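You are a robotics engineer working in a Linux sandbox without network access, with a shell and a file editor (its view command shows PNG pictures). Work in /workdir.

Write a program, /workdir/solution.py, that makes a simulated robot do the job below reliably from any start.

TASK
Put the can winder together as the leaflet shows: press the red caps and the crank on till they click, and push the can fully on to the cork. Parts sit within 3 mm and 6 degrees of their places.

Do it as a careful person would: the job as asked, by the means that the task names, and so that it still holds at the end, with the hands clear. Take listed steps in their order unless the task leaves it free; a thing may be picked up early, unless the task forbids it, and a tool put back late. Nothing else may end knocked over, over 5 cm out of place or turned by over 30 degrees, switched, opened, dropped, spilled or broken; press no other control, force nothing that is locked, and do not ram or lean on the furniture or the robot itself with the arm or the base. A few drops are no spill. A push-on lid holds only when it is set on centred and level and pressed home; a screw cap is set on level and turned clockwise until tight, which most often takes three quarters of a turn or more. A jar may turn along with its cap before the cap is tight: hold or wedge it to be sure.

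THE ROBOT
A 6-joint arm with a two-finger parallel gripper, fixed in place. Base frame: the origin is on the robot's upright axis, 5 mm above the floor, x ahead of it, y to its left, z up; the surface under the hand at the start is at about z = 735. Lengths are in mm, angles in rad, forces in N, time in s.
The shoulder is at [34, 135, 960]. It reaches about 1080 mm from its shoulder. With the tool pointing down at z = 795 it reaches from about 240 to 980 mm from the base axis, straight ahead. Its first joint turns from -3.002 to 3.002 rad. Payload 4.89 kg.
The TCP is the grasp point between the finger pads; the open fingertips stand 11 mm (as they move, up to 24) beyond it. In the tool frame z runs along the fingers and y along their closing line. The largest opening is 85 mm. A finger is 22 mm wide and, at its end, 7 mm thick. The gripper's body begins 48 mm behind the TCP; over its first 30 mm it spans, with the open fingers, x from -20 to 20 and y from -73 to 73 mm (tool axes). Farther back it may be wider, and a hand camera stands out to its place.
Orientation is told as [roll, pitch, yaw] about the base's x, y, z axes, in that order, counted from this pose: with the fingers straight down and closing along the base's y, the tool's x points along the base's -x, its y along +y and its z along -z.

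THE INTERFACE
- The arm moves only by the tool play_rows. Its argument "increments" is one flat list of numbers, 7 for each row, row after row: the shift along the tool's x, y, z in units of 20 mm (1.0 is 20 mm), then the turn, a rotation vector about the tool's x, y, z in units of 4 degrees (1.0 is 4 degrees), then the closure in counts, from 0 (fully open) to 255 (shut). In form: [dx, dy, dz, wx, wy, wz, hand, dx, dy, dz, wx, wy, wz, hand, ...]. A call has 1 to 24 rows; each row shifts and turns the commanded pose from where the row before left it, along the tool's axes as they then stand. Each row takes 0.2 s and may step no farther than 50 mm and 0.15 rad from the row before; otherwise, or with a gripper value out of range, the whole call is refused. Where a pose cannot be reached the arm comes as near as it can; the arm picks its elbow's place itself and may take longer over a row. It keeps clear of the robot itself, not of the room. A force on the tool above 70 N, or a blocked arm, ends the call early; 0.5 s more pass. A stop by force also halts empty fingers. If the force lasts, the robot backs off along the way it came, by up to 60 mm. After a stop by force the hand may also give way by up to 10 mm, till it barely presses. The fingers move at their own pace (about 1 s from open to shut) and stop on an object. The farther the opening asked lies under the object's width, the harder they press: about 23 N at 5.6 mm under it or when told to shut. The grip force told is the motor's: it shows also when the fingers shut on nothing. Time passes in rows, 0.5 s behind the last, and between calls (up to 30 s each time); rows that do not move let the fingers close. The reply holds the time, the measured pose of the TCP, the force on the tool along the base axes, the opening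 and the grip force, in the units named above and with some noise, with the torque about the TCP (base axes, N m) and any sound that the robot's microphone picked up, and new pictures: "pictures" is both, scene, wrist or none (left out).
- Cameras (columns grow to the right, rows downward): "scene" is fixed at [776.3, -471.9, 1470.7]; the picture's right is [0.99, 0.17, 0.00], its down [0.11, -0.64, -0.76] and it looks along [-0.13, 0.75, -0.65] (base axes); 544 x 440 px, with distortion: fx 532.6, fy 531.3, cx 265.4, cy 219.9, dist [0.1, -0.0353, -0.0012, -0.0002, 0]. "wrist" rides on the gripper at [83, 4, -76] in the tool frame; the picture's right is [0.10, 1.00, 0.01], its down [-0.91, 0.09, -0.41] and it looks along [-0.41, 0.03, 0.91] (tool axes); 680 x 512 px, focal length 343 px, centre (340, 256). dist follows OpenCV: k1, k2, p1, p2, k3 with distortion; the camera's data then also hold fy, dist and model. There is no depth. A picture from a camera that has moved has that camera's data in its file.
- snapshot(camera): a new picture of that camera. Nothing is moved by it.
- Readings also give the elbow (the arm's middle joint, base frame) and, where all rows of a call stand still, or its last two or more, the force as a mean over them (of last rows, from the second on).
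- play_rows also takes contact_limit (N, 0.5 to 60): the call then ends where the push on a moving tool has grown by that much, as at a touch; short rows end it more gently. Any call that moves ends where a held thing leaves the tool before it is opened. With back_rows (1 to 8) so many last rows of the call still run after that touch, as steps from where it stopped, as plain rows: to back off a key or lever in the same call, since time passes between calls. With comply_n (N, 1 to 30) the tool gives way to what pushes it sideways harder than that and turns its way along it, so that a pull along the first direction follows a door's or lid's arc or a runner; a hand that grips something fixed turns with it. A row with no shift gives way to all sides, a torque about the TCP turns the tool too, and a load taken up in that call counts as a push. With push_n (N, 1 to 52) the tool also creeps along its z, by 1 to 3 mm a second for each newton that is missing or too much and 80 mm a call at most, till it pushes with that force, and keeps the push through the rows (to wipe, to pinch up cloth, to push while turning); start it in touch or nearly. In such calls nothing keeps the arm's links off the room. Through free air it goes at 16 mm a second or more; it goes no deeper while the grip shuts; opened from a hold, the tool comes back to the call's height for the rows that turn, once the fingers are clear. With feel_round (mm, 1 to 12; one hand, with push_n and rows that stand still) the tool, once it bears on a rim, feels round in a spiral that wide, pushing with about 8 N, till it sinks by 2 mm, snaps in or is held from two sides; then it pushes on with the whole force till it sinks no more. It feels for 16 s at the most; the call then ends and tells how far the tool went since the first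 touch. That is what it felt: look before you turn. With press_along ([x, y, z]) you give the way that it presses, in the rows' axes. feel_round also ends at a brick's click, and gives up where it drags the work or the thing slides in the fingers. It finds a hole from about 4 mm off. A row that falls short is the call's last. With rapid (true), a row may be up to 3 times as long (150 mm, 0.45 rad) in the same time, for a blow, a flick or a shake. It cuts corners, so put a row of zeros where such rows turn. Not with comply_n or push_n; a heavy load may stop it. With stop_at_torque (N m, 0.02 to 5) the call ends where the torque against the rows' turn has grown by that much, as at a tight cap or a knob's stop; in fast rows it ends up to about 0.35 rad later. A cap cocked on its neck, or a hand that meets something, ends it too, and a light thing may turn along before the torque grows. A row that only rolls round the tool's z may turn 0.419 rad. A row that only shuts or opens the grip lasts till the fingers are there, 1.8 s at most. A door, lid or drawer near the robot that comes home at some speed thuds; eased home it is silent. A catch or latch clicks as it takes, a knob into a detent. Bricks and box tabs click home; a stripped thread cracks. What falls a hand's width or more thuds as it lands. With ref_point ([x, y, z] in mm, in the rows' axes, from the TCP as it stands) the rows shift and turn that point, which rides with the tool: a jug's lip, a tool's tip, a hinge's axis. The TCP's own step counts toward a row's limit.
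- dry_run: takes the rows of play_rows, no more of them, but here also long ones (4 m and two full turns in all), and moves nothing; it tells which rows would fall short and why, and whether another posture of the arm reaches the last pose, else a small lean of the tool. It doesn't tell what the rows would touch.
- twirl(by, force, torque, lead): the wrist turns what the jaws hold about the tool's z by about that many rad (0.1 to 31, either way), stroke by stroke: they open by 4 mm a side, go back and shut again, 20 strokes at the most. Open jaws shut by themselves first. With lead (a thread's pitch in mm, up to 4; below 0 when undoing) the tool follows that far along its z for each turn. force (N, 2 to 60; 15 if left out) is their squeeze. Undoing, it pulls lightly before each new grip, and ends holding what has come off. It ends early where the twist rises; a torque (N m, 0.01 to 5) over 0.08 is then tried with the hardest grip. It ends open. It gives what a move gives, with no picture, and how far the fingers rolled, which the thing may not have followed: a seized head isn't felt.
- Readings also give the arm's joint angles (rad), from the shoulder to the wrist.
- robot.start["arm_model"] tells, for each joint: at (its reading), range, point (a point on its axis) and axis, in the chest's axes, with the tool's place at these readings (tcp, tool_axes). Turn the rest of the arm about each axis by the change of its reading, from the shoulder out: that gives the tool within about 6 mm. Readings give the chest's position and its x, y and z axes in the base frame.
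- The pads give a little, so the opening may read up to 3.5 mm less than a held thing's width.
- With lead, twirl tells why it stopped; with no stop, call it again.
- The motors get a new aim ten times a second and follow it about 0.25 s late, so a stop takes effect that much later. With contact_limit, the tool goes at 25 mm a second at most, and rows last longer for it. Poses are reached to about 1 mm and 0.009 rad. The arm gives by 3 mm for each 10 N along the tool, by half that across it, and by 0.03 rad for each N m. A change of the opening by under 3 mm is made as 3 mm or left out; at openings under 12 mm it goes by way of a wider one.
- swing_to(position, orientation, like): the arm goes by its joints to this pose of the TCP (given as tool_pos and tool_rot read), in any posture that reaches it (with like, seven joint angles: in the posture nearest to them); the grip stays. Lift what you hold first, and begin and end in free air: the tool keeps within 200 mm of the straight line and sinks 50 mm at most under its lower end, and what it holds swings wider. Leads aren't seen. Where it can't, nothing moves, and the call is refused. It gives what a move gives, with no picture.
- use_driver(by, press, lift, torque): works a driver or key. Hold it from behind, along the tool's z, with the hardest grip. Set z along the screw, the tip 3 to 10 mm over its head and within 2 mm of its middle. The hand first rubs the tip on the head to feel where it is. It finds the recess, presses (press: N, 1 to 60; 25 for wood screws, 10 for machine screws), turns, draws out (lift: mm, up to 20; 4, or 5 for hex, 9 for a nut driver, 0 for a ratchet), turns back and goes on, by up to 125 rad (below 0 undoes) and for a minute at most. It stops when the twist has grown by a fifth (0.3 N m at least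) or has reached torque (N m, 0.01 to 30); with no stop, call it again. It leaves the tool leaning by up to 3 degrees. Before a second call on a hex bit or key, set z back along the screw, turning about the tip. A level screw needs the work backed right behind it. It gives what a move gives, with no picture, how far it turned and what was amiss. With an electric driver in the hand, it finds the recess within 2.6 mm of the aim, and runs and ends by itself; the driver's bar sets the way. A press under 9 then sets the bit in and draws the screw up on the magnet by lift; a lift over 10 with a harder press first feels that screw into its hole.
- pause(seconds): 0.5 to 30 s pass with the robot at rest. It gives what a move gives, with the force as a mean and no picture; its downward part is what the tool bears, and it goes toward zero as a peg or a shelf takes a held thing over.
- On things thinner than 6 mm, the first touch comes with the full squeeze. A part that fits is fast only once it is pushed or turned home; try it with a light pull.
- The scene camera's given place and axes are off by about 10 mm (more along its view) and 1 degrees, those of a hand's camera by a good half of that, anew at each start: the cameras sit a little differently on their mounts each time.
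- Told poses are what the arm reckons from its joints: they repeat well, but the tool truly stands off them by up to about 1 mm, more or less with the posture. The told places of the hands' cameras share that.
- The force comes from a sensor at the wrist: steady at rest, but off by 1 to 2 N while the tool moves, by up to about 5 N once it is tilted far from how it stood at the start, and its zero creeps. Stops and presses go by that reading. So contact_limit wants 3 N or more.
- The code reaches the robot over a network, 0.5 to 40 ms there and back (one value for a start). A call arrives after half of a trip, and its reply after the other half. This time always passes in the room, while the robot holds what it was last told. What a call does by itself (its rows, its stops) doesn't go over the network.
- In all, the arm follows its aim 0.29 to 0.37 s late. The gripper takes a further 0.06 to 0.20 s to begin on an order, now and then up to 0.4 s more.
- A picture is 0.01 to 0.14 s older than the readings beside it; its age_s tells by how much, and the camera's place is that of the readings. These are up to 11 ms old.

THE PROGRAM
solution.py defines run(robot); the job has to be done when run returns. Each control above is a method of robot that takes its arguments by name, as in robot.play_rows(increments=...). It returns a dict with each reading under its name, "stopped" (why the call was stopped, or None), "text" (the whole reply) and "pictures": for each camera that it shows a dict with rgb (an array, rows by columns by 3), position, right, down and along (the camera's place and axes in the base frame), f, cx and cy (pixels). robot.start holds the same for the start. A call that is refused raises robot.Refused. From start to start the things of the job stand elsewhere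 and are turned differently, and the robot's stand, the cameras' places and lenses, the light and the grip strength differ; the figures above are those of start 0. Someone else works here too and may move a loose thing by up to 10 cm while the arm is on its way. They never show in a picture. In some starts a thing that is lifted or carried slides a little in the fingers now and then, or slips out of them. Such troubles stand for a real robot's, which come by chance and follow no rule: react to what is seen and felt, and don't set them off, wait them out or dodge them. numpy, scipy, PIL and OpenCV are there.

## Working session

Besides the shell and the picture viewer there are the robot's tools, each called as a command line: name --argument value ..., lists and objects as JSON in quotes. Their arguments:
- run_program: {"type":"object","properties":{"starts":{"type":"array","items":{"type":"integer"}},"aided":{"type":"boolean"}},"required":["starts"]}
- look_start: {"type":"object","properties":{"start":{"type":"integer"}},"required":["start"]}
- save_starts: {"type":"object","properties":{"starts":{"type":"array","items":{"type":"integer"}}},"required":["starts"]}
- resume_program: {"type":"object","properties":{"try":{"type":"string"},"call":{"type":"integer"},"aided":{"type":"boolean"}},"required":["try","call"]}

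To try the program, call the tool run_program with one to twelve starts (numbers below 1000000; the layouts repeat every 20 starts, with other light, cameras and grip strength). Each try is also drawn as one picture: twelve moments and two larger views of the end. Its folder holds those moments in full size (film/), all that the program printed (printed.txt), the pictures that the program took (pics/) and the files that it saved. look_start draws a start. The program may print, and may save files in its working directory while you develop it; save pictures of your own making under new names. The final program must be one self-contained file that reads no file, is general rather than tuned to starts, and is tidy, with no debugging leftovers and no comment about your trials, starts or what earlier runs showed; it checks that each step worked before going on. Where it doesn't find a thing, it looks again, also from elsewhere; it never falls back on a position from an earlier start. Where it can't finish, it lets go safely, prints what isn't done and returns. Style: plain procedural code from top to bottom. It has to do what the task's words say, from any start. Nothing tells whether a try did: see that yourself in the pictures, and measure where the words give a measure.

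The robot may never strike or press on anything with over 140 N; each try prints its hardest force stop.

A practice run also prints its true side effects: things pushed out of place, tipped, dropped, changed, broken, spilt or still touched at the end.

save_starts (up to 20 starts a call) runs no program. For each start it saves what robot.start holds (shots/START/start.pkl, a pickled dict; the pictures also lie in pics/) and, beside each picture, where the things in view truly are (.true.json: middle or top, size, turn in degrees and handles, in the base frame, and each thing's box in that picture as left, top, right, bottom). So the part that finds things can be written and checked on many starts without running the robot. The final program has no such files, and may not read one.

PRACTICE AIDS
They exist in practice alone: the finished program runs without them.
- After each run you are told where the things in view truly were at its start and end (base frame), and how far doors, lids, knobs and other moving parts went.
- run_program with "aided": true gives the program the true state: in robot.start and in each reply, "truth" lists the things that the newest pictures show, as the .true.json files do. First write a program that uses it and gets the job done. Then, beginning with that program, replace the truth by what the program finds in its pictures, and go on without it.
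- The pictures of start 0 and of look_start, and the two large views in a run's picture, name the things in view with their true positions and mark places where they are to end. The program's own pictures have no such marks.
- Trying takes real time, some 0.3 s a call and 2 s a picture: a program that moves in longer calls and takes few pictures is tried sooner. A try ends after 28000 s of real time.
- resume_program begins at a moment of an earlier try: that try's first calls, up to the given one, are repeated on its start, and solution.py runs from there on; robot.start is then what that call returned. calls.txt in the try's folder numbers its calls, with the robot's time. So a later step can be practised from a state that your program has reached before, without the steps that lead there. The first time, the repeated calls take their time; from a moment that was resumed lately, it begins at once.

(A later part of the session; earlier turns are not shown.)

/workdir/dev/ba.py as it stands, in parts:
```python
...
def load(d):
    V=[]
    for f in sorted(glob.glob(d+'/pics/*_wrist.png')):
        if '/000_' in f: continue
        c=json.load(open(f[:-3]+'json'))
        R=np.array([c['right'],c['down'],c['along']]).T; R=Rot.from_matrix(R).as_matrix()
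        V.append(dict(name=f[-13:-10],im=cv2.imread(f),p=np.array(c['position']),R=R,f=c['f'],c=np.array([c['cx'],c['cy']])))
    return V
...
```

run_program --starts '[3310,3331,3352,3373,3394,3415,3436,3457,3478,3499]'

```text
start 3310: the program ran to its end; ended at 621 s after 288 calls; force stops 0; side effects: none; picture: runs/035_start3310/film.png
truly, at the start (base frame, mm): slotted post middle [602.0, 257.0, 792.0], turned 137.0 degrees; slotted post middle [967.0, 92.0, 783.0], turned -71.0 degrees; winder spindle middle [361.0, 489.0, 764.0], turned -131.0 degrees; edged can middle [746.0, 166.0, 764.0], turned 49.0 degrees; twine spool middle [788.0, 289.0, 769.0], turned -5.0 degrees; green twine guide middle [853.0, 111.0, 785.0], turned 106.0 degrees; red post cap middle [427.0, 645.0, 748.0], turned 27.0 degrees; red post cap middle [309.0, 649.0, 744.0], turned 148.0 degrees; crank middle [481.0, 534.0, 751.0], turned 23.0 degrees; winder base middle [629.0, 388.0, 779.0], turned -41.0 degrees; blue work board middle [615.0, 387.0, 750.0], turned -41.0 degrees
truly, at the end (base frame, mm): slotted post middle [600.0, 362.0, 804.0], turned 139.0 degrees; slotted post middle [533.0, 419.0, 804.0], turned -41.0 degrees; winder spindle middle [587.0, 372.0, 842.0], turned 49.0 degrees; edged can middle [645.0, 321.0, 842.0], turned -135.0 degrees; twine spool middle [711.0, 371.0, 798.0], turned -21.0 degrees; green twine guide middle [666.0, 416.0, 796.0], turned 139.0 degrees; red post cap middle [533.0, 419.0, 856.0], turned -41.0 degrees; red post cap middle [600.0, 362.0, 855.0], turned 139.0 degrees; crank middle [499.0, 449.0, 820.0], turned 39.0 degrees; winder base middle [629.0, 388.0, 779.0], turned -41.0 degrees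; blue work board middle [615.0, 387.0, 750.0], turned -41.0 degrees; can winder leaflet middle [781.0, 580.0, 864.0], turned -41.0 degrees
The can winder is assembled.

start 3331: the program ran to its end; ended at 594 s after 280 calls; force stops 0; side effects: none; picture: runs/035_start3331/film.png
truly, at the start (base frame, mm): slotted post middle [522.0, 154.0, 757.0], turned 55.0 degrees; slotted post middle [831.0, 109.0, 808.0], turned 140.0 degrees; winder spindle middle [324.0, 507.0, 780.0], turned -134.0 degrees; edged can middle [689.0, 159.0, 780.0], turned 46.0 degrees; twine spool middle [768.0, 328.0, 785.0], turned 33.0 degrees; green twine guide middle [796.0, 148.0, 801.0], turned -76.0 degrees; red post cap middle [347.0, 636.0, 764.0], turned -5.0 degrees; red post cap middle [463.0, 677.0, 764.0], turned 10.0 degrees; crank middle [464.0, 556.0, 767.0], turned 41.0 degrees; winder base middle [586.0, 388.0, 795.0], turned -44.0 degrees; blue work board middle [572.0, 388.0, 766.0], turned -44.0 degrees
truly, at the end (base frame, mm): slotted post middle [492.0, 426.0, 820.0], turned 135.0 degrees; slotted post middle [555.0, 364.0, 820.0], turned 136.0 degrees; winder spindle middle [543.0, 376.0, 858.0], turned 46.0 degrees; edged can middle [599.0, 322.0, 858.0], turned -134.0 degrees; twine spool middle [667.0, 367.0, 814.0], turned 17.0 degrees; green twine guide middle [625.0, 413.0, 812.0], turned -45.0 degrees; red post cap middle [492.0, 426.0, 872.0], turned -45.0 degrees; red post cap middle [555.0, 364.0, 872.0], turned -44.0 degrees; crank middle [460.0, 457.0, 836.0], turned 45.0 degrees; winder base middle [586.0, 388.0, 795.0], turned -44.0 degrees; blue work board middle [572.0, 388.0, 766.0], turned -44.0 degrees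; can winder leaflet middle [750.0, 570.0, 880.0], turned -44.0 degrees
The can winder is assembled.

start 3352: the program ran to its end; ended at 654 s after 317 calls; force stops 0; side effects: none; picture: runs/035_start3352/film.png
truly, at the start (base frame, mm): slotted post middle [882.0, 329.0, 790.0], turned -82.0 degrees; slotted post middle [953.0, 316.0, 790.0], turned -121.0 degrees; winder spindle middle [400.0, 508.0, 763.0], turned -130.0 degrees; edged can middle [777.0, 204.0, 763.0], turned 50.0 degrees; twine spool middle [818.0, 325.0, 768.0], turned -9.0 degrees; green twine guide middle [888.0, 173.0, 783.0], turned 143.0 degrees; red post cap middle [461.0, 714.0, 747.0], turned 80.0 degrees; red post cap middle [543.0, 693.0, 743.0], turned -115.0 degrees; crank middle [539.0, 581.0, 751.0], turned 19.0 degrees
truly, at the end (base frame, mm): slotted post middle [633.0, 390.0, 801.0], turned -40.0 degrees; slotted post middle [567.0, 444.0, 801.0], turned 140.0 degrees; winder spindle middle [621.0, 400.0, 838.0], turned 50.0 degrees; edged can middle [678.0, 353.0, 838.0], turned -135.0 degrees; twine spool middle [739.0, 402.0, 796.0], turned -31.0 degrees; green twine guide middle [695.0, 443.0, 794.0], turned 140.0 degrees; red post cap middle [567.0, 444.0, 851.0], turned -40.0 degrees; red post cap middle [633.0, 390.0, 851.0], turned 140.0 degrees; crank middle [534.0, 471.0, 817.0], turned 45.0 degrees; winder base middle [660.0, 416.0, 778.0], turned -40.0 degrees; blue work board middle [647.0, 414.0, 749.0], turned -40.0 degrees; can winder leaflet middle [821.0, 592.0, 864.0], turned -40.0 degrees
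The can winder is assembled.

start 3373: the program ran to its end; ended at 688 s after 315 calls; force stops 0; side effects: none; picture: runs/035_start3373/film.png
truly, at the start (base frame, mm): slotted post middle [921.0, -45.0, 799.0], turned 75.0 degrees; slotted post middle [567.0, 18.0, 759.0], turned -47.0 degrees; winder spindle middle [427.0, 367.0, 771.0], turned -138.0 degrees; edged can middle [778.0, -9.0, 771.0], turned 42.0 degrees; twine spool middle [829.0, 112.0, 776.0], turned -119.0 degrees; green twine guide middle [862.0, -70.0, 792.0], turned -18.0 degrees; red post cap middle [463.0, 499.0, 754.0], turned -80.0 degrees; red post cap middle [614.0, 492.0, 754.0], turned -21.0 degrees; crank middle [552.0, 435.0, 758.0], turned 177.0 degrees
truly, at the end (base frame, mm): slotted post middle [654.0, 208.0, 811.0], turned -47.0 degrees; slotted post middle [593.0, 274.0, 811.0], turned 132.0 degrees; winder spindle middle [643.0, 219.0, 851.0], turned 43.0 degrees; edged can middle [696.0, 161.0, 851.0], turned -135.0 degrees; twine spool middle [768.0, 204.0, 806.0], turned -138.0 degrees; green twine guide middle [727.0, 255.0, 804.0], turned -48.0 degrees; red post cap middle [654.0, 208.0, 864.0], turned 133.0 degrees; red post cap middle [593.0, 274.0, 865.0], turned -47.0 degrees; crank middle [562.0, 307.0, 828.0], turned -136.0 degrees; winder base middle [687.0, 231.0, 786.0], turned -48.0 degrees; blue work board middle [673.0, 231.0, 756.0], turned -48.0 degrees; can winder leaflet middle [861.0, 403.0, 870.0], turned -48.0 degrees
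The can winder is assembled.

start 3394: the program ran to its end; ended at 585 s after 280 calls; force stops 0; side effects: none; picture: runs/035_start3394/film.png
truly, at the start (base frame, mm): slotted post middle [724.0, 16.0, 809.0], turned 114.0 degrees; slotted post middle [616.0, -50.0, 809.0], turned 91.0 degrees; winder spindle middle [495.0, 584.0, 781.0], turned -141.0 degrees; edged can middle [557.0, 84.0, 781.0], turned 8.0 degrees; twine spool middle [672.0, 161.0, 786.0], turned 17.0 degrees; green twine guide middle [635.0, -15.0, 801.0], turned 153.0 degrees; red post cap middle [571.0, 691.0, 764.0], turned 154.0 degrees; red post cap middle [543.0, 608.0, 764.0], turned 31.0 degrees; crank middle [635.0, 559.0, 768.0], turned -57.0 degrees; winder base middle [625.0, 323.0, 796.0], turned -84.0 degrees; blue work board middle [614.0, 331.0, 766.0], turned -84.0 degrees; can winder leaflet middle [867.0, 360.0, 879.0], turned -84.0 degrees
truly, at the end (base frame, mm): slotted post middle [585.0, 324.0, 821.0], turned -83.0 degrees; slotted post middle [575.0, 412.0, 821.0], turned -83.0 degrees; winder spindle middle [582.0, 340.0, 860.0], turned 6.0 degrees; edged can middle [591.0, 262.0, 860.0], turned -174.0 degrees; twine spool middle [674.0, 254.0, 815.0], turned -78.0 degrees; green twine guide middle [672.0, 318.0, 813.0], turned 96.0 degrees; red post cap middle [585.0, 324.0, 874.0], turned -83.0 degrees; red post cap middle [575.0, 412.0, 874.0], turned 97.0 degrees; crank middle [569.0, 458.0, 837.0], turned 6.0 degrees; winder base middle [625.0, 323.0, 796.0], turned -84.0 degrees; blue work board middle [614.0, 332.0, 766.0], turned -84.0 degrees; can winder leaflet middle [867.0, 360.0, 879.0], turned -84.0 degrees
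The can winder is assembled.

start 3415: the program ran to its end; ended at 662 s after 314 calls; force stops 0; side effects: none; picture: runs/035_start3415/film.png
truly, at the start (base frame, mm): slotted post middle [518.0, 531.0, 803.0], turned -76.0 degrees; slotted post middle [335.0, 455.0, 803.0], turned -172.0 degrees; winder spindle middle [6.0, 518.0, 776.0], turned -97.0 degrees; edged can middle [486.0, 466.0, 776.0], turned 83.0 degrees; twine spool middle [441.0, 531.0, 781.0], turned 142.0 degrees; green twine guide middle [577.0, 523.0, 796.0], turned 101.0 degrees; red post cap middle [14.0, 452.0, 757.0], turned -47.0 degrees; red post cap middle [-143.0, 607.0, 752.0], turned 94.0 degrees; crank middle [76.0, 631.0, 764.0], turned 24.0 degrees; winder base middle [274.0, 580.0, 791.0], turned -7.0 degrees; blue work board middle [264.0, 572.0, 763.0], turned -7.0 degrees
truly, at the end (base frame, mm): slotted post middle [181.0, 555.0, 814.0], turned 173.0 degrees; slotted post middle [265.0, 544.0, 814.0], turned 173.0 degrees; winder spindle middle [249.0, 547.0, 851.0], turned 83.0 degrees; edged can middle [323.0, 538.0, 851.0], turned -102.0 degrees; twine spool middle [349.0, 611.0, 809.0], turned 143.0 degrees; green twine guide middle [289.0, 623.0, 807.0], turned 173.0 degrees; red post cap middle [181.0, 555.0, 864.0], turned 173.0 degrees; red post cap middle [265.0, 544.0, 864.0], turned -7.0 degrees; crank middle [139.0, 560.0, 830.0], turned 75.0 degrees; winder base middle [274.0, 581.0, 791.0], turned -7.0 degrees; blue work board middle [264.0, 572.0, 763.0], turned -7.0 degrees; can winder leaflet middle [321.0, 812.0, 877.0], turned -7.0 degrees
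The can winder is assembled.

start 3436: the program ran to its end; ended at 575 s after 258 calls; force stops 0; side effects: none; picture: runs/035_start3436/film.png
truly, at the start (base frame, mm): slotted post middle [831.0, 8.0, 798.0], turned 121.0 degrees; slotted post middle [1029.0, 113.0, 798.0], turned -59.0 degrees; winder spindle middle [490.0, 419.0, 771.0], turned -137.0 degrees; edged can middle [824.0, 74.0, 771.0], turned 43.0 degrees; twine spool middle [833.0, 175.0, 776.0], turned -30.0 degrees; green twine guide middle [907.0, 50.0, 791.0], turned -143.0 degrees; red post cap middle [549.0, 561.0, 756.0], turned 54.0 degrees; red post cap middle [653.0, 579.0, 753.0], turned 179.0 degrees; crank middle [602.0, 478.0, 759.0], turned 177.0 degrees
truly, at the end (base frame, mm): slotted post middle [646.0, 335.0, 809.0], turned 133.0 degrees; slotted post middle [704.0, 274.0, 809.0], turned -47.0 degrees; winder spindle middle [693.0, 285.0, 846.0], turned 43.0 degrees; edged can middle [744.0, 232.0, 846.0], turned -142.0 degrees; twine spool middle [811.0, 272.0, 804.0], turned 49.0 degrees; green twine guide middle [773.0, 319.0, 802.0], turned -46.0 degrees; red post cap middle [646.0, 335.0, 859.0], turned -47.0 degrees; red post cap middle [704.0, 274.0, 859.0], turned 133.0 degrees; crank middle [617.0, 366.0, 825.0], turned 40.0 degrees; winder base middle [735.0, 296.0, 786.0], turned -47.0 degrees; blue work board middle [722.0, 297.0, 758.0], turned -47.0 degrees; can winder leaflet middle [907.0, 471.0, 872.0], turned -47.0 degrees
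The can winder is assembled.

start 3457: the program ran to its end; ended at 692 s after 334 calls; force stops 0; side effects: none; picture: runs/035_start3457/film.png
truly, at the start (base frame, mm): slotted post middle [570.0, 260.0, 807.0], turned 98.0 degrees; slotted post middle [860.0, 205.0, 807.0], turned 13.0 degrees; winder spindle middle [313.0, 529.0, 780.0], turned -132.0 degrees; edged can middle [686.0, 197.0, 780.0], turned 47.0 degrees; twine spool middle [709.0, 294.0, 785.0], turned 54.0 degrees; green twine guide middle [780.0, 170.0, 800.0], turned -34.0 degrees; red post cap middle [402.0, 623.0, 764.0], turned -38.0 degrees; red post cap middle [318.0, 709.0, 764.0], turned 112.0 degrees; crank middle [454.0, 583.0, 767.0], turned 36.0 degrees; winder base middle [577.0, 420.0, 795.0], turned -42.0 degrees; blue work board middle [563.0, 420.0, 766.0], turned -42.0 degrees
truly, at the end (base frame, mm): slotted post middle [547.0, 395.0, 819.0], turned 137.0 degrees; slotted post middle [482.0, 454.0, 819.0], turned -43.0 degrees; winder spindle middle [535.0, 406.0, 857.0], turned 47.0 degrees; edged can middle [592.0, 354.0, 857.0], turned -134.0 degrees; twine spool middle [658.0, 402.0, 814.0], turned 45.0 degrees; green twine guide middle [614.0, 447.0, 812.0], turned -42.0 degrees; red post cap middle [482.0, 454.0, 870.0], turned -43.0 degrees; red post cap middle [547.0, 395.0, 870.0], turned -43.0 degrees; crank middle [450.0, 484.0, 835.0], turned 42.0 degrees; winder base middle [576.0, 420.0, 795.0], turned -42.0 degrees; blue work board middle [563.0, 420.0, 766.0], turned -42.0 degrees; can winder leaflet middle [735.0, 607.0, 879.0], turned -42.0 degrees
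The can winder is assembled.

start 3478: the program ran to its end; ended at 637 s after 316 calls; force stops 0; side effects: none; picture: runs/035_start3478/film.png
truly, at the start (base frame, mm): slotted post middle [372.0, -286.0, 741.0], turned -135.0 degrees; slotted post middle [843.0, -428.0, 741.0], turned 17.0 degrees; winder spindle middle [531.0, 94.0, 763.0], turned 179.0 degrees; edged can middle [525.0, -394.0, 763.0], turned -2.0 degrees; twine spool middle [621.0, -354.0, 768.0], turned 45.0 degrees; green twine guide middle [589.0, -474.0, 783.0], turned -78.0 degrees; red post cap middle [487.0, -99.0, 748.0], turned -115.0 degrees; red post cap middle [610.0, 191.0, 748.0], turned -77.0 degrees; crank middle [651.0, 37.0, 751.0], turned -10.0 degrees; winder base middle [620.0, -170.0, 778.0], turned -91.0 degrees; blue work board middle [610.0, -160.0, 750.0], turned -91.0 degrees; can winder leaflet middle [861.0, -167.0, 864.0], turned -91.0 degrees
truly, at the end (base frame, mm): slotted post middle [582.0, -164.0, 802.0], turned -92.0 degrees; slotted post middle [585.0, -79.0, 802.0], turned -92.0 degrees; winder spindle middle [582.0, -148.0, 839.0], turned -2.0 degrees; edged can middle [580.0, -223.0, 839.0], turned 178.0 degrees; twine spool middle [657.0, -242.0, 797.0], turned 34.0 degrees; green twine guide middle [663.0, -181.0, 795.0], turned -91.0 degrees; red post cap middle [585.0, -79.0, 852.0], turned -92.0 degrees; red post cap middle [582.0, -164.0, 852.0], turned -92.0 degrees; crank middle [585.0, -35.0, 818.0], turned -2.0 degrees; winder base middle [620.0, -170.0, 778.0], turned -92.0 degrees; blue work board middle [610.0, -160.0, 750.0], turned -91.0 degrees; can winder leaflet middle [861.0, -167.0, 864.0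], turned -91.0 degrees
The can winder is assembled.

start 3499: the program ran to its end; ended at 577 s after 269 calls; force stops 0; side effects: none; picture: runs/035_start3499/film.png
truly, at the start (base frame, mm): slotted post middle [902.0, 115.0, 811.0], turned -167.0 degrees; slotted post middle [810.0, 71.0, 811.0], turned -1.0 degrees; winder spindle middle [374.0, 455.0, 783.0], turned -130.0 degrees; edged can middle [764.0, 132.0, 783.0], turned 50.0 degrees; twine spool middle [836.0, 311.0, 788.0], turned 164.0 degrees; green twine guide middle [870.0, 77.0, 804.0], turned -7.0 degrees; red post cap middle [437.0, 605.0, 767.0], turned 144.0 degrees; red post cap middle [452.0, 472.0, 767.0], turned 21.0 degrees; crank middle [519.0, 528.0, 770.0], turned -129.0 degrees; winder base middle [645.0, 355.0, 798.0], turned -40.0 degrees; blue work board middle [631.0, 354.0, 769.0], turned -40.0 degrees
truly, at the end (base frame, mm): slotted post middle [548.0, 386.0, 823.0], turned 139.0 degrees; slotted post middle [615.0, 329.0, 823.0], turned -41.0 degrees; winder spindle middle [603.0, 339.0, 862.0], turned 49.0 degrees; edged can middle [662.0, 289.0, 862.0], turned 58.0 degrees; twine spool middle [727.0, 339.0, 818.0], turned 155.0 degrees; green twine guide middle [682.0, 383.0, 815.0], turned -40.0 degrees; red post cap middle [615.0, 329.0, 875.0], turned 139.0 degrees; red post cap middle [548.0, 386.0, 875.0], turned -41.0 degrees; crank middle [514.0, 416.0, 839.0], turned -114.0 degrees; winder base middle [645.0, 355.0, 798.0], turned -40.0 degrees; blue work board middle [631.0, 354.0, 769.0], turned -40.0 degrees; can winder leaflet middle [796.0, 548.0, 882.0], turned -40.0 degrees
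The can winder is assembled.
```

```bash
cd /workdir; cat > dev/more_ends.py <<'E'
D={
3310:([600,362,804],[533,419,804],[587,372,842],[645,321,842],[711,371,798],[666,416,796],[533,419,856],[600,362,855],[499,449,820],[629,388,779],-41),
3331:([492,426,820],[555,364,820],[543,376,858],[599,322,858],[667,367,814],[625,413,812],[492,426,872],[555,364,872],[460,457,836],[586,388,795],-44),
3352:([633,390,801],[567,444,801],[621,400,838],[678,353,838],[739,402,796],[695,443,794],[567,444,851],[633,390,851],[534,471,817],[660,416,778],-40),
3373:([654,208,811],[593,274,811],[643,219,851],[696,161,851],[768,204,806],[727,255,804],[654,208,864],[593,274,865],[562,307,828],[687,231,786],-48),
3394:([585,324,821],[575,412,821],[582,340,860],[591,262,860],[674,254,815],[672,318,813],[585,324,874],[575,412,874],[569,458,837],[625,323,796],-84),
3415:([181,555,814],[265,544,814],[249,547,851],[323,538,851],[349,611,809],[289,623,807],[181,555,864],[265,544,864],[139,560,830],[274,581,791],-7),
3436:([646,335,809],[704,274,809],[693,285,846],[744,232,846],[811,272,804],[773,319,802],[646,335,859],[704,274,859],[617,366,825],[735,296,786],-47),
3457:([547,395,819],[482,454,819],[535,406,857],[592,354,857],[658,402,814],[614,447,812],[482,454,870],[547,395,870],[450,484,835],[576,420,795],-42),
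3478:([582,-164,802],[585,-79,802],[582,-148,839],[580,-223,839],[657,-242,797],[663,-181,795],[585,-79,852],[582,-164,852],[585,-35,818],[620,-170,778],-92),
3499:([548,386,823],[615,329,823],[603,339,862],[662,289,862],[727,339,818],[682,383,815],[615,329,875],[548,386,875],[514,416,839],[645,355,798],-40),
}
E
python3 dev/t_end.py
python3 - <<'E'
from PIL import Image
import glob
fs=sorted(glob.glob('/workdir/runs/035_*'))
W=Image.new('RGB',(4*453,3*341))
for i,d in enumerate(fs):
    p=sorted(glob.glob(d+'/pics/*wrist*.*g'))
    im=Image.open(p[-2]).convert('RGB').resize((453,341))
    W.paste(im,((i%4)*453,(i//4)*341))
W.save('/workdir/view/ends035.png')
for d in sorted(glob.glob('/workdir/runs/03[45]_*')): print(d[-4:],len(glob.glob(d+'/pics/*wrist*.*g')),end='; ')
E
cmp solution.py dev/final_v3.py && cmp solution.py runs/035_start3499/solution.py && echo same; ls runs/035_start3457/pics | head -4
```

```text
['post', 'post', 'spindle', 'can', 'spool', 'guide', 'cap', 'cap', 'crank']
3310 scale 0.977 dist [0.4 0.3 0.9 1.4 0.4 0.4 0.4 1.  1.5] can-spindle x 0.1 crank-spindle x -0.9 cap dz [-0.1  0.9] crank [-1.5  0.2  0. ]
3331 scale 0.979 dist [0.1 0.4 1.3 1.3 0.8 0.8 0.8 0.9 1. ] can-spindle x 0.4 crank-spindle x 0.3 cap dz [0.8 0.8] crank [-0.9 -0.3 -0. ]
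3352 scale 0.937 dist [0.6 0.7 0.3 0.4 0.4 0.5 0.7 0.8 1.1] can-spindle x -0.2 crank-spindle x -0.9 cap dz [1. 1.] crank [-1.1 -0.3  0.2]
3373 scale 0.998 dist [0.5 0.5 0.9 0.9 0.5 0.7 0.4 1.3 0.9] can-spindle x -0.2 crank-spindle x -1.1 cap dz [0.8 1.8] crank [-0.6 -0.7  0.1]
3394 scale 0.990 dist [0.3 0.4 1.5 1.  0.4 0.7 1.2 1.3 2.2] can-spindle x 0.3 crank-spindle x -1.1 cap dz [1.2 1.2] crank [-1.8 -1.3 -0.3]
3415 scale 0.939 dist [0.6 0.4 1.1 1.2 0.2 0.4 0.6 0.5 0.4] can-spindle x 0.4 crank-spindle x 0.8 cap dz [0.9 0.9] crank [-0.1 -0.3  0.2]
3436 scale 0.937 dist [0.5 0.6 0.8 1.2 0.5 0.6 0.6 0.7 0.6] can-spindle x -0.5 crank-spindle x 0.2 cap dz [1. 1.] crank [-0.5 -0.2  0.2]
3457 scale 0.972 dist [0.5 0.5 0.6 0.4 0.4 0.5 0.4 0.4 1. ] can-spindle x 0.4 crank-spindle x 0.1 cap dz [0.2 0.2] crank [-0.4  0.9 -0.4]
3478 scale 0.945 dist [0.3 0.3 1.1 0.4 0.4 0.4 0.4 0.3 2.2] can-spindle x 0.4 crank-spindle x -0.8 cap dz [0.6 0.6] crank [-1.6 -1.5  0.2]
3499 scale 0.982 dist [0.5 0.3 0.7 0.8 0.8 0.6 0.7 0.6 1.4] can-spindle x -0.2 crank-spindle x -1.1 cap dz [0.7 0.7] crank [-1.3  0.4 -0.3]
3100 90; 3121 86; 3142 92; 3163 129; 3184 89; 3205 86; 3226 89; 3247 91; 3268 98; 3289 92; 3310 94; 3331 86; 3352 95; 3373 100; 3394 90; 3415 92; 3436 86; 3457 102; 3478 93; 3499 92; same
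000_scene.json
000_scene.png
000_wrist.json
000_wrist.png
```

View /workdir/view/ends035.png

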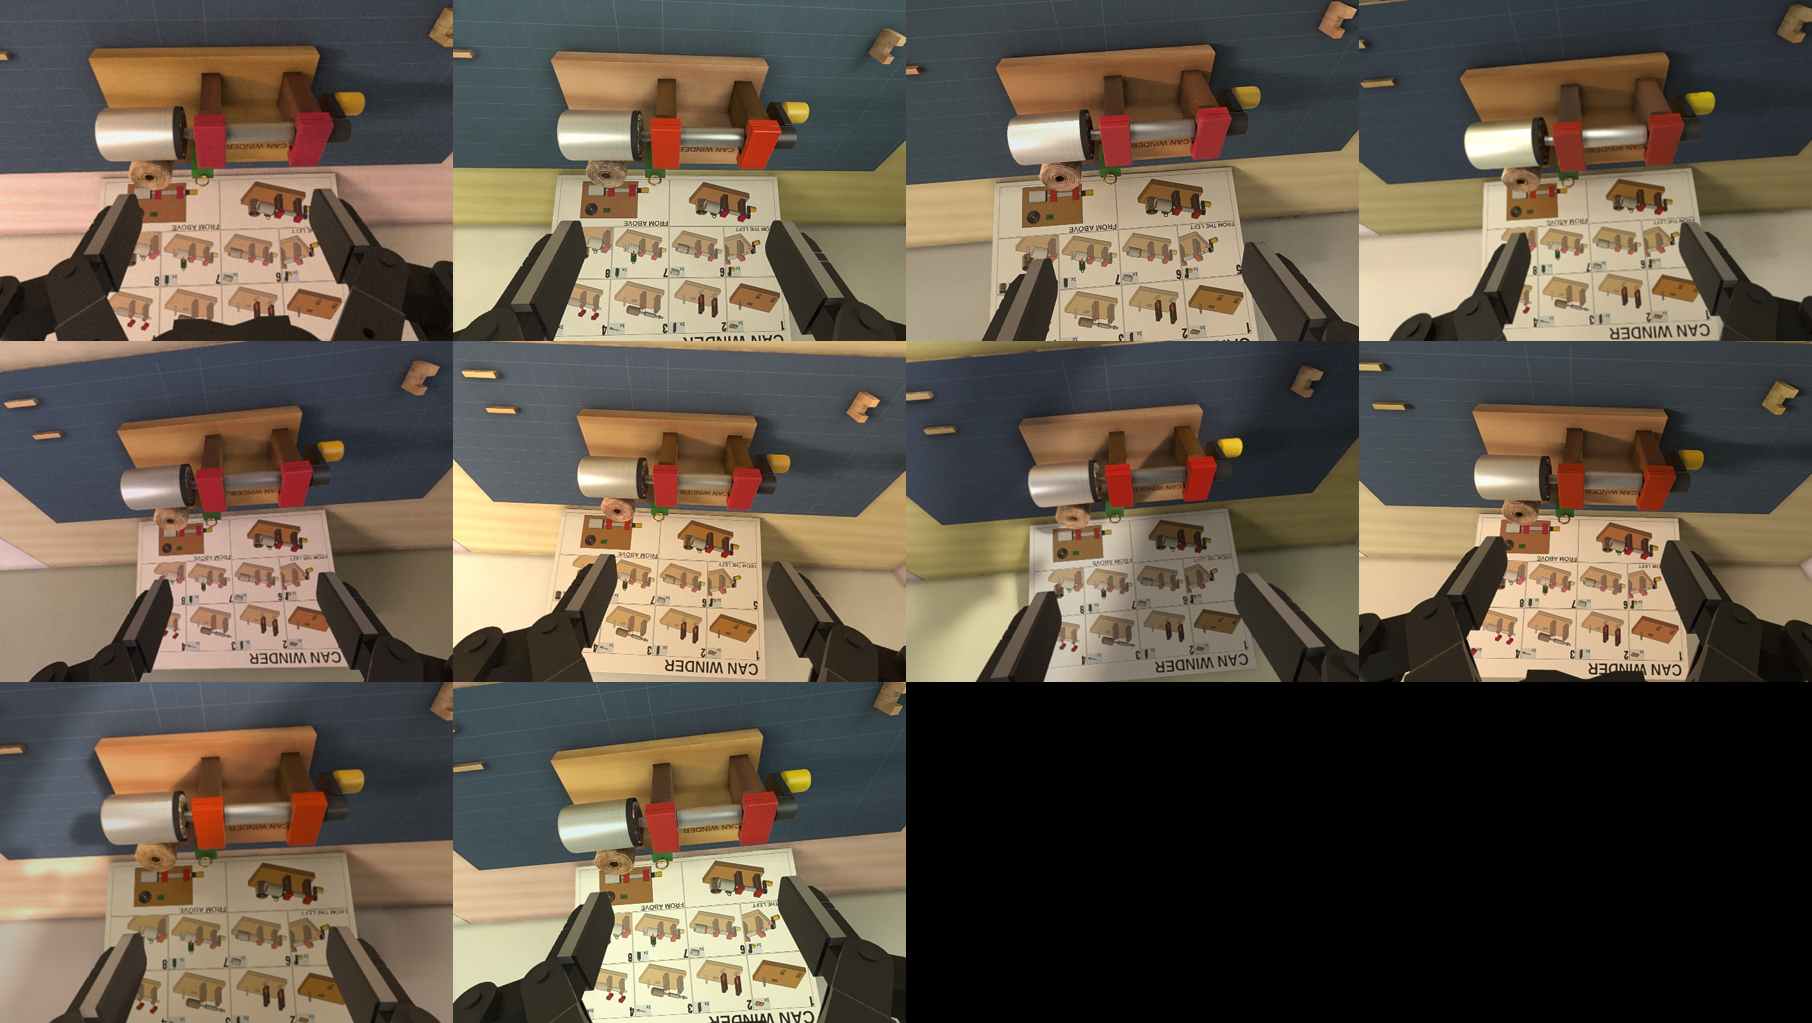

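```bash
cd /workdir; cat > dev/sheet.py <<'E'
import sys,glob,os
from PIL import Image,ImageDraw
d,a,b,out=sys.argv[1],int(sys.argv[2]),int(sys.argv[3]),sys.argv[4]
p=sorted(glob.glob(f'/workdir/runs/{d}/pics/*wrist.png'))[a:b]
c=12;w,h=160,120
W=Image.new('RGB',(c*w,-(-len(p)//c)*h))
for i,f in enumerate(p):
    im=Image.open(f).convert('RGB').resize((w,h),Image.LANCZOS).rotate(180); ImageDraw.Draw(im).text((2,h-12),os.path.basename(f)[:3],fill=(0,255,0))
    W.paste(im,((i%c)*w,(i//c)*h))
W.save(out)
E
python3 dev/sheet.py 034_start3163 10 130 view/s1.png; python3 dev/sheet.py 035_start3457 10 130 view/s2.png; python3 dev/sheet.py 035_start3373 10 130 view/s3.png; python3 dev/sheet.py 034_start3268 10 130 view/s4.png
```

```text
(no output)
```

View /workdir/view/s1.png

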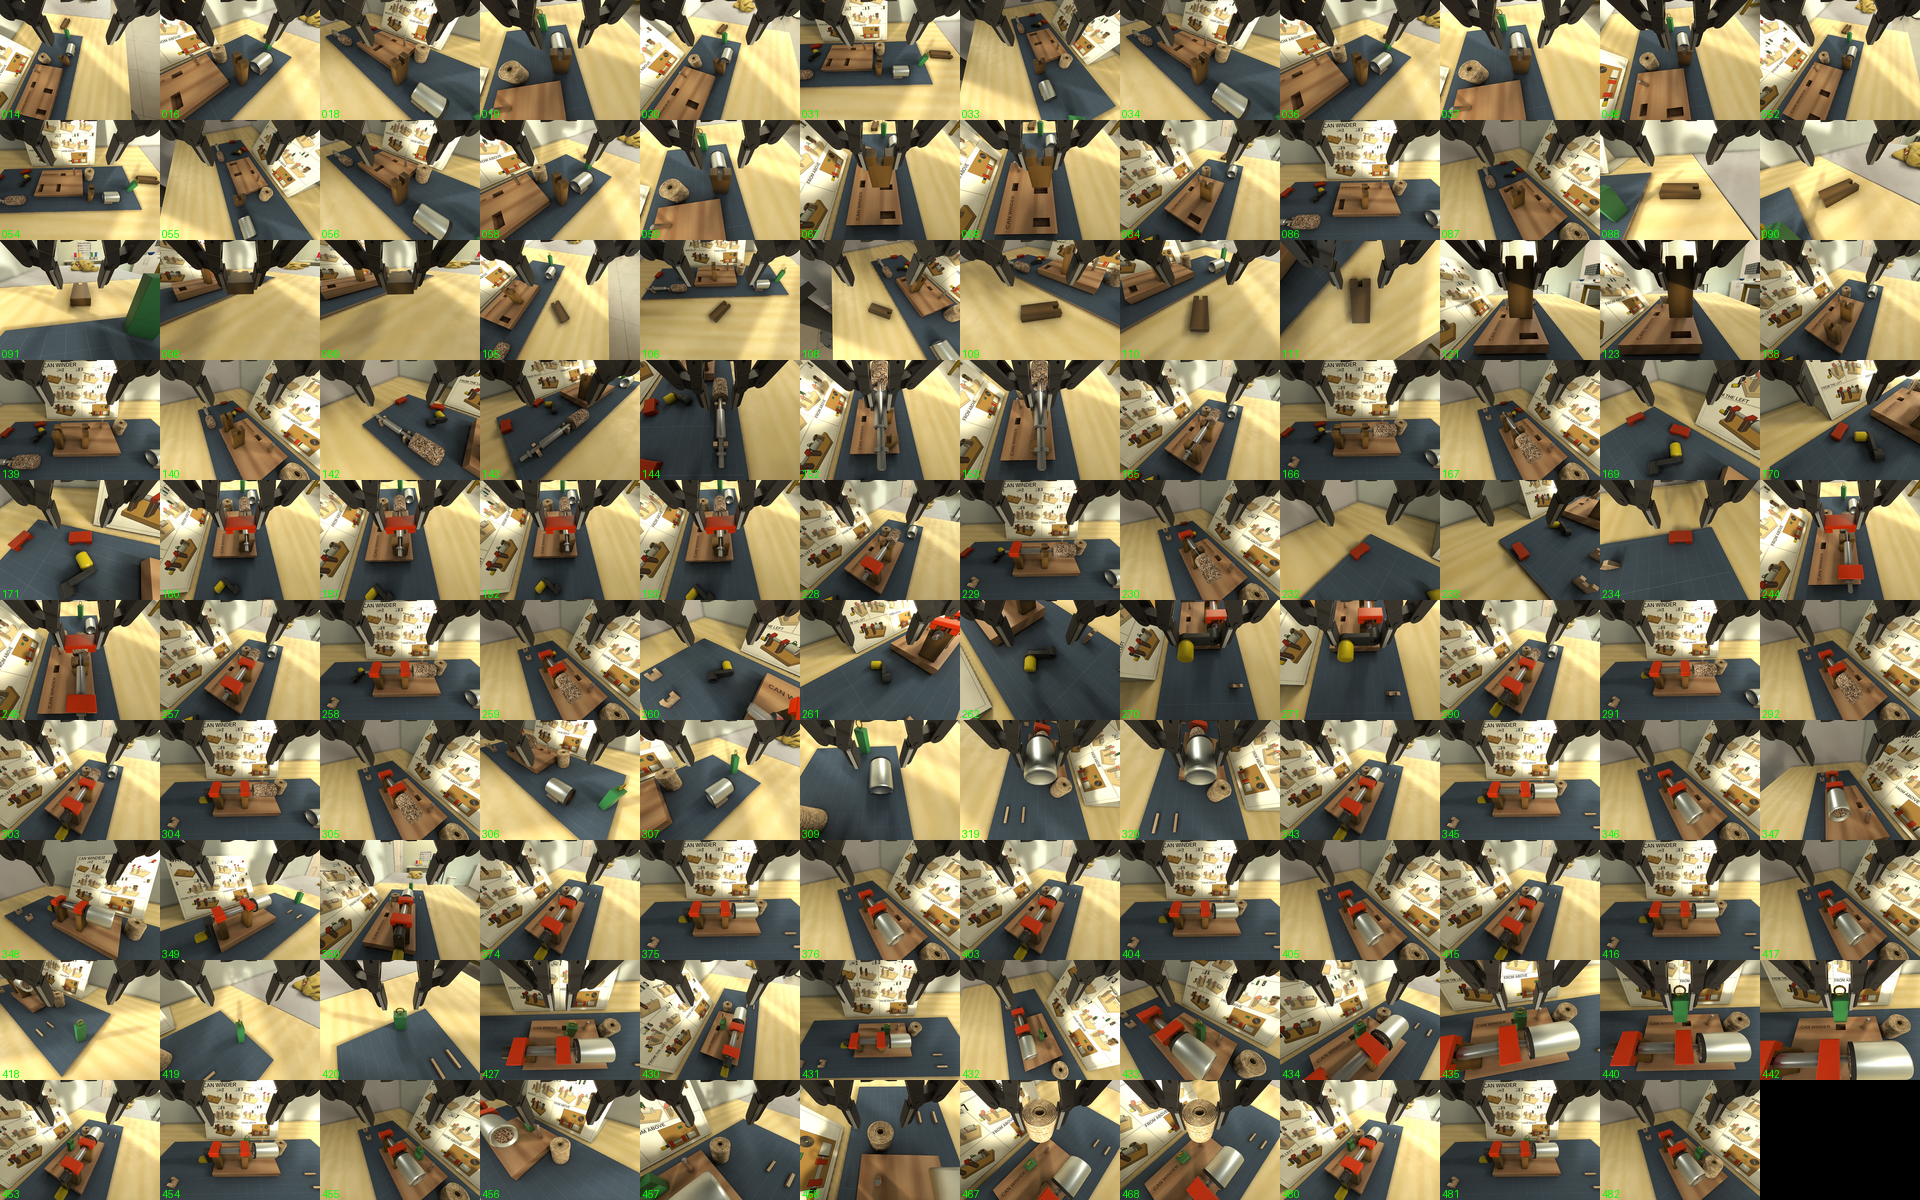

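View /workdir/view/s2.png

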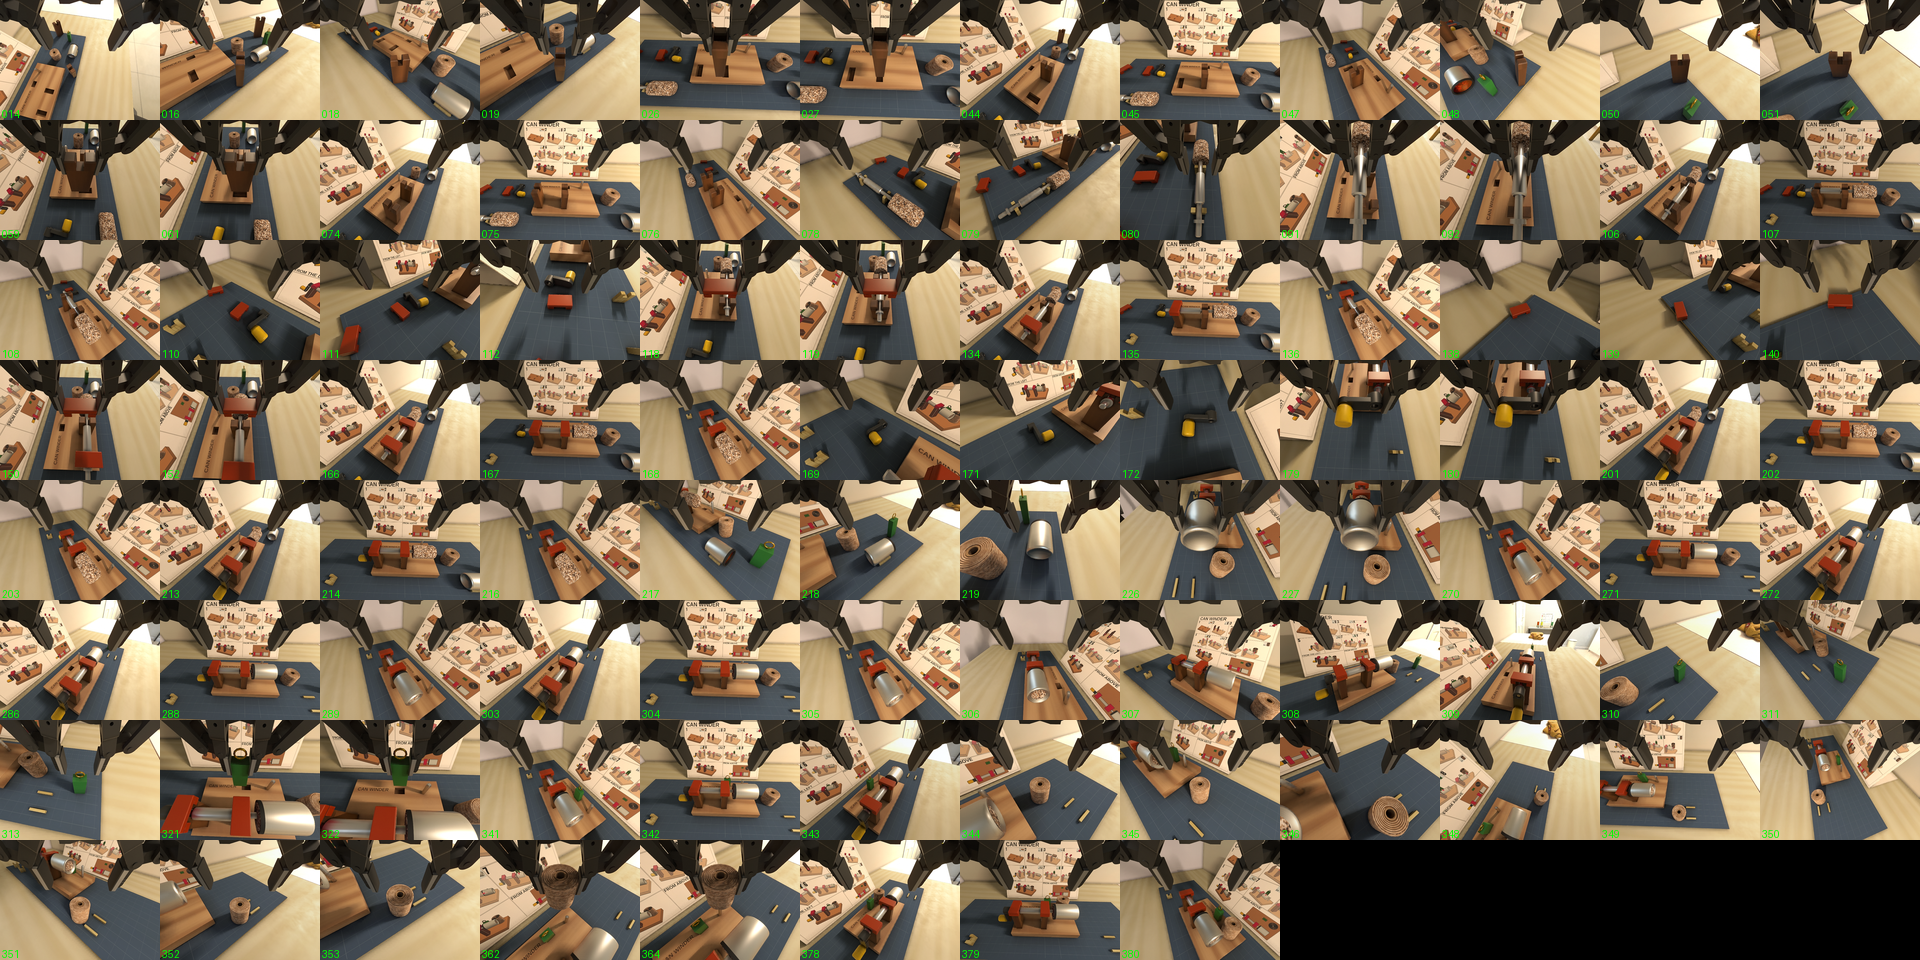

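```bash
cd /workdir; python3 - <<'E'
import glob,json,os,numpy as np
from PIL import Image,ImageDraw
rows=[]
for d in sorted(glob.glob('runs/03[45]_*')):
    fs=sorted(glob.glob(d+'/pics/*wrist.json'))
    z=np.array([json.load(open(f))['position'][2] for f in fs])
    hi=[i for i in range(11,len(fs)) if z[i]>1065]
    starts=[i for i in hi if i-1 not in hi and i-2 not in hi]
    print(d[-4:],[(os.path.basename(fs[i])[:3],z[i:i+3].round().tolist()) for i in starts])
    for i in starts:
        if (z[i:i+3]>1060).sum()>=2: rows.append((d[-4:],fs[i-4:i+8]))
w,h=160,120
W=Image.new('RGB',(12*w,len(rows)*h))
for r,(n,fs) in enumerate(rows):
    for c,f in enumerate(fs):
        im=Image.open(f[:-4]+'png').convert('RGB').resize((w,h),Image.LANCZOS).rotate(180); ImageDraw.Draw(im).text((2,h-12),n+' '+os.path.basename(f)[:3],fill=(0,255,0))
        W.paste(im,(c*w,r*h))
W.save('view/s5.png'); print(len(rows))
E
```

```text
3100 []
3121 []
3142 [('148', [1071.0, 1071.0, 1071.0])]
3163 [('030', [1068.0, 1067.0, 1068.0]), ('052', [1097.0, 1096.0, 1096.0]), ('430', [1097.0, 1097.0, 1097.0])]
3184 []
3205 []
3226 [('129', [1068.0, 1053.0, 1037.0])]
3247 []
3268 [('221', [1068.0, 1068.0, 1068.0])]
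3289 []
3310 []
3331 []
3352 [('068', [1069.0, 1069.0, 960.0])]
3373 []
3394 []
3415 []
3436 []
3457 [('348', [1090.0, 1090.0, 1090.0])]
3478 []
3499 [('135', [1070.0, 1070.0, 1070.0])]
8
```

View /workdir/view/s5.png

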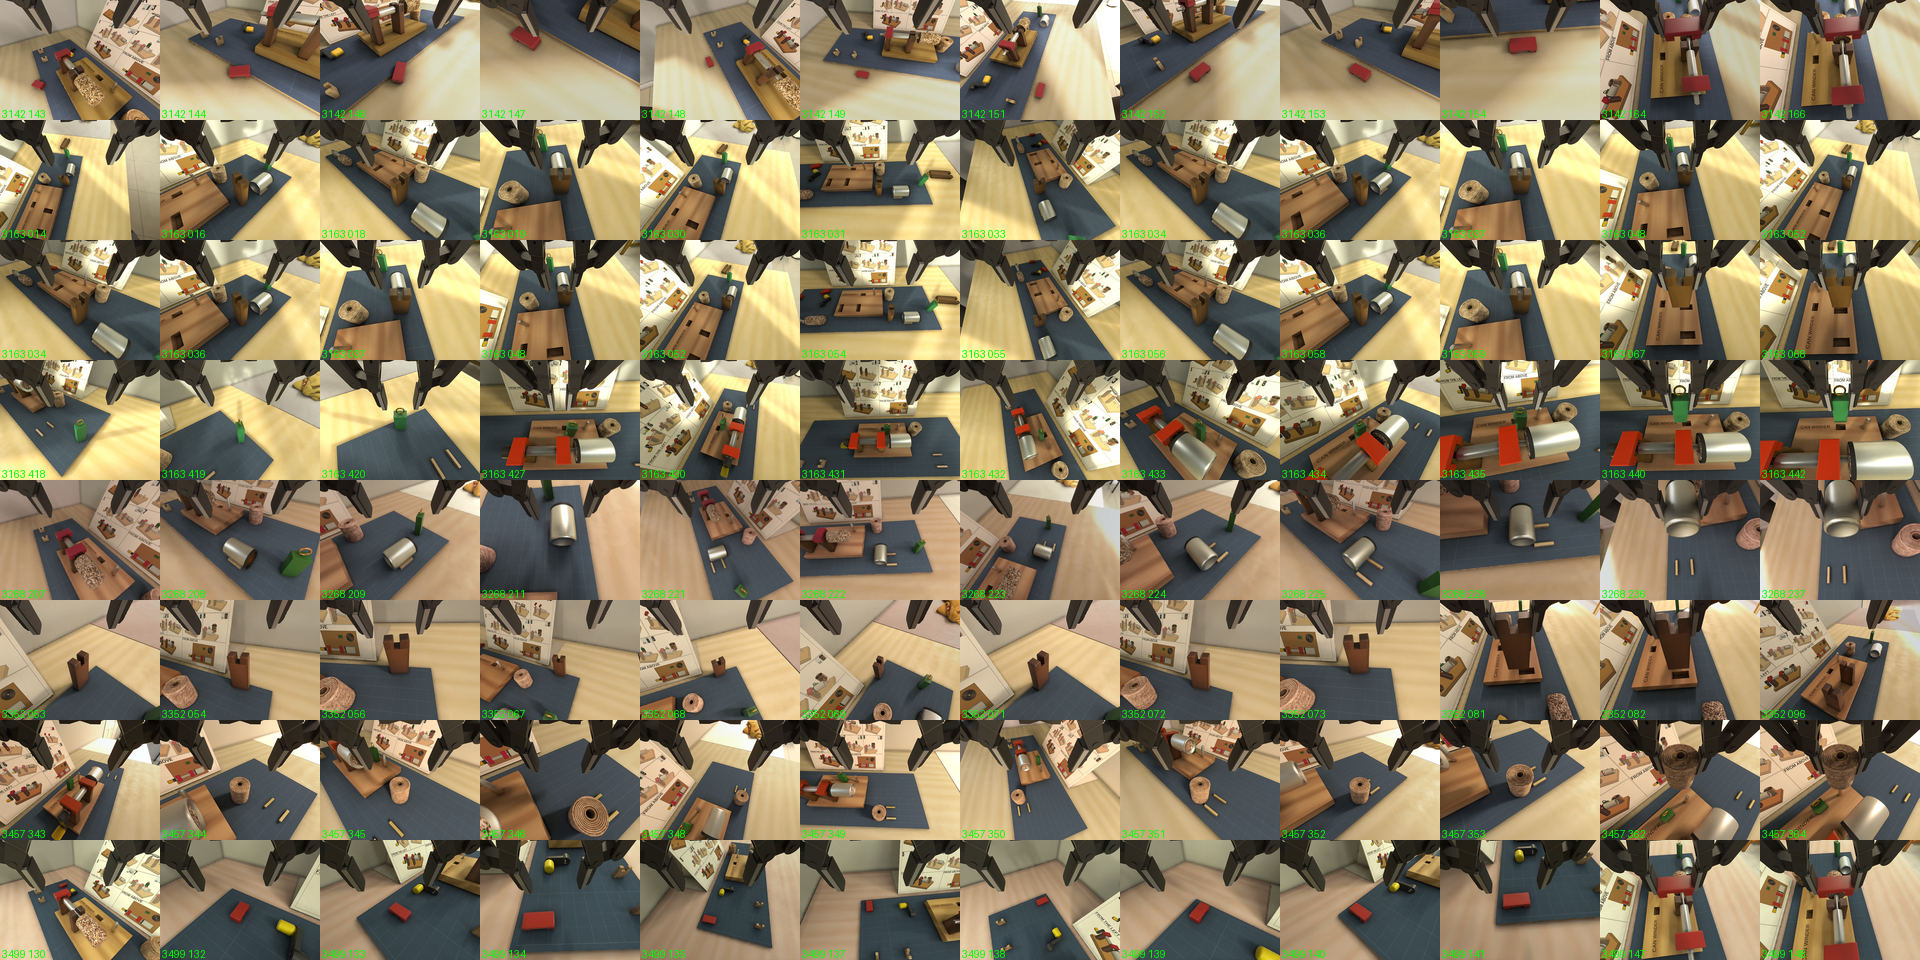

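```bash
cd /workdir; python3 - <<'E'
import glob,json,os,numpy as np
from PIL import Image,ImageDraw
B=dict(zip([3100,3121,3142,3163,3184,3205,3226,3247,3268,3289,3310,3331,3352,3373,3394,3415,3436,3457,3478,3499],[753,760,765,759,755,753,764,751,764,748,750,766,749,756,766,763,758,766,750,769]))
rows=[]
seen={('3142','148'),('3163','030'),('3163','052'),('3163','430'),('3268','221'),('3352','067'),('3352','068'),('3457','348'),('3499','135')}
for d in sorted(glob.glob('runs/03[45]_*')):
    fs=sorted(glob.glob(d+'/pics/*wrist.json'))
    z=np.array([json.load(open(f))['position'][2] for f in fs])-B[int(d[-4:])]
    hi=[i for i in range(11,len(fs)) if z[i]>288]
    starts=[i for i in hi if i-1 not in hi and i-2 not in hi]
    print(d[-4:],len(fs),round(z[-2]),[(os.path.basename(fs[i])[:3],z[i:i+3].round().tolist()) for i in starts])
    for i in starts:
        if (z[i:i+3]>290).sum()>=2 and (d[-4:],os.path.basename(fs[i])[:3]) not in seen: rows.append((d[-4:],fs[i-5:i+7]))
w,h=160,120
W=Image.new('RGB',(12*w,max(1,len(rows))*h))
for r,(n,fs) in enumerate(rows):
    for c,f in enumerate(fs):
        im=Image.open(f[:-4]+'png').convert('RGB').resize((w,h),Image.LANCZOS).rotate(180); ImageDraw.Draw(im).text((2,h-12),n+' '+os.path.basename(f)[:3],fill=(0,255,0))
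        W.paste(im,(c*w,r*h))
W.save('view/s6.png'); print(len(rows))
E
```

```text
3100 90 236 []
3121 86 270 []
3142 92 271 [('148', [306.0, 306.0, 306.0])]
3163 129 265 [('030', [308.0, 308.0, 309.0]), ('052', [338.0, 337.0, 337.0]), ('105', [294.0, 295.0, 294.0]), ('430', [338.0, 338.0, 338.0])]
3184 89 274 []
3205 86 273 []
3226 89 272 [('129', [304.0, 289.0, 273.0])]
3247 91 268 []
3268 98 261 [('221', [304.0, 304.0, 304.0])]
3289 92 272 []
3310 94 263 []
3331 86 278 []
3352 95 276 [('067', [291.0, 320.0, 320.0])]
3373 100 264 [('139', [306.0, 306.0, 306.0]), ('299', [306.0, 306.0, 306.0])]
3394 90 271 []
3415 92 264 []
3436 86 277 []
3457 102 266 [('348', [324.0, 324.0, 324.0])]
3478 93 268 [('073', [300.0, 300.0, 299.0])]
3499 92 266 [('135', [301.0, 301.0, 301.0])]
4
```

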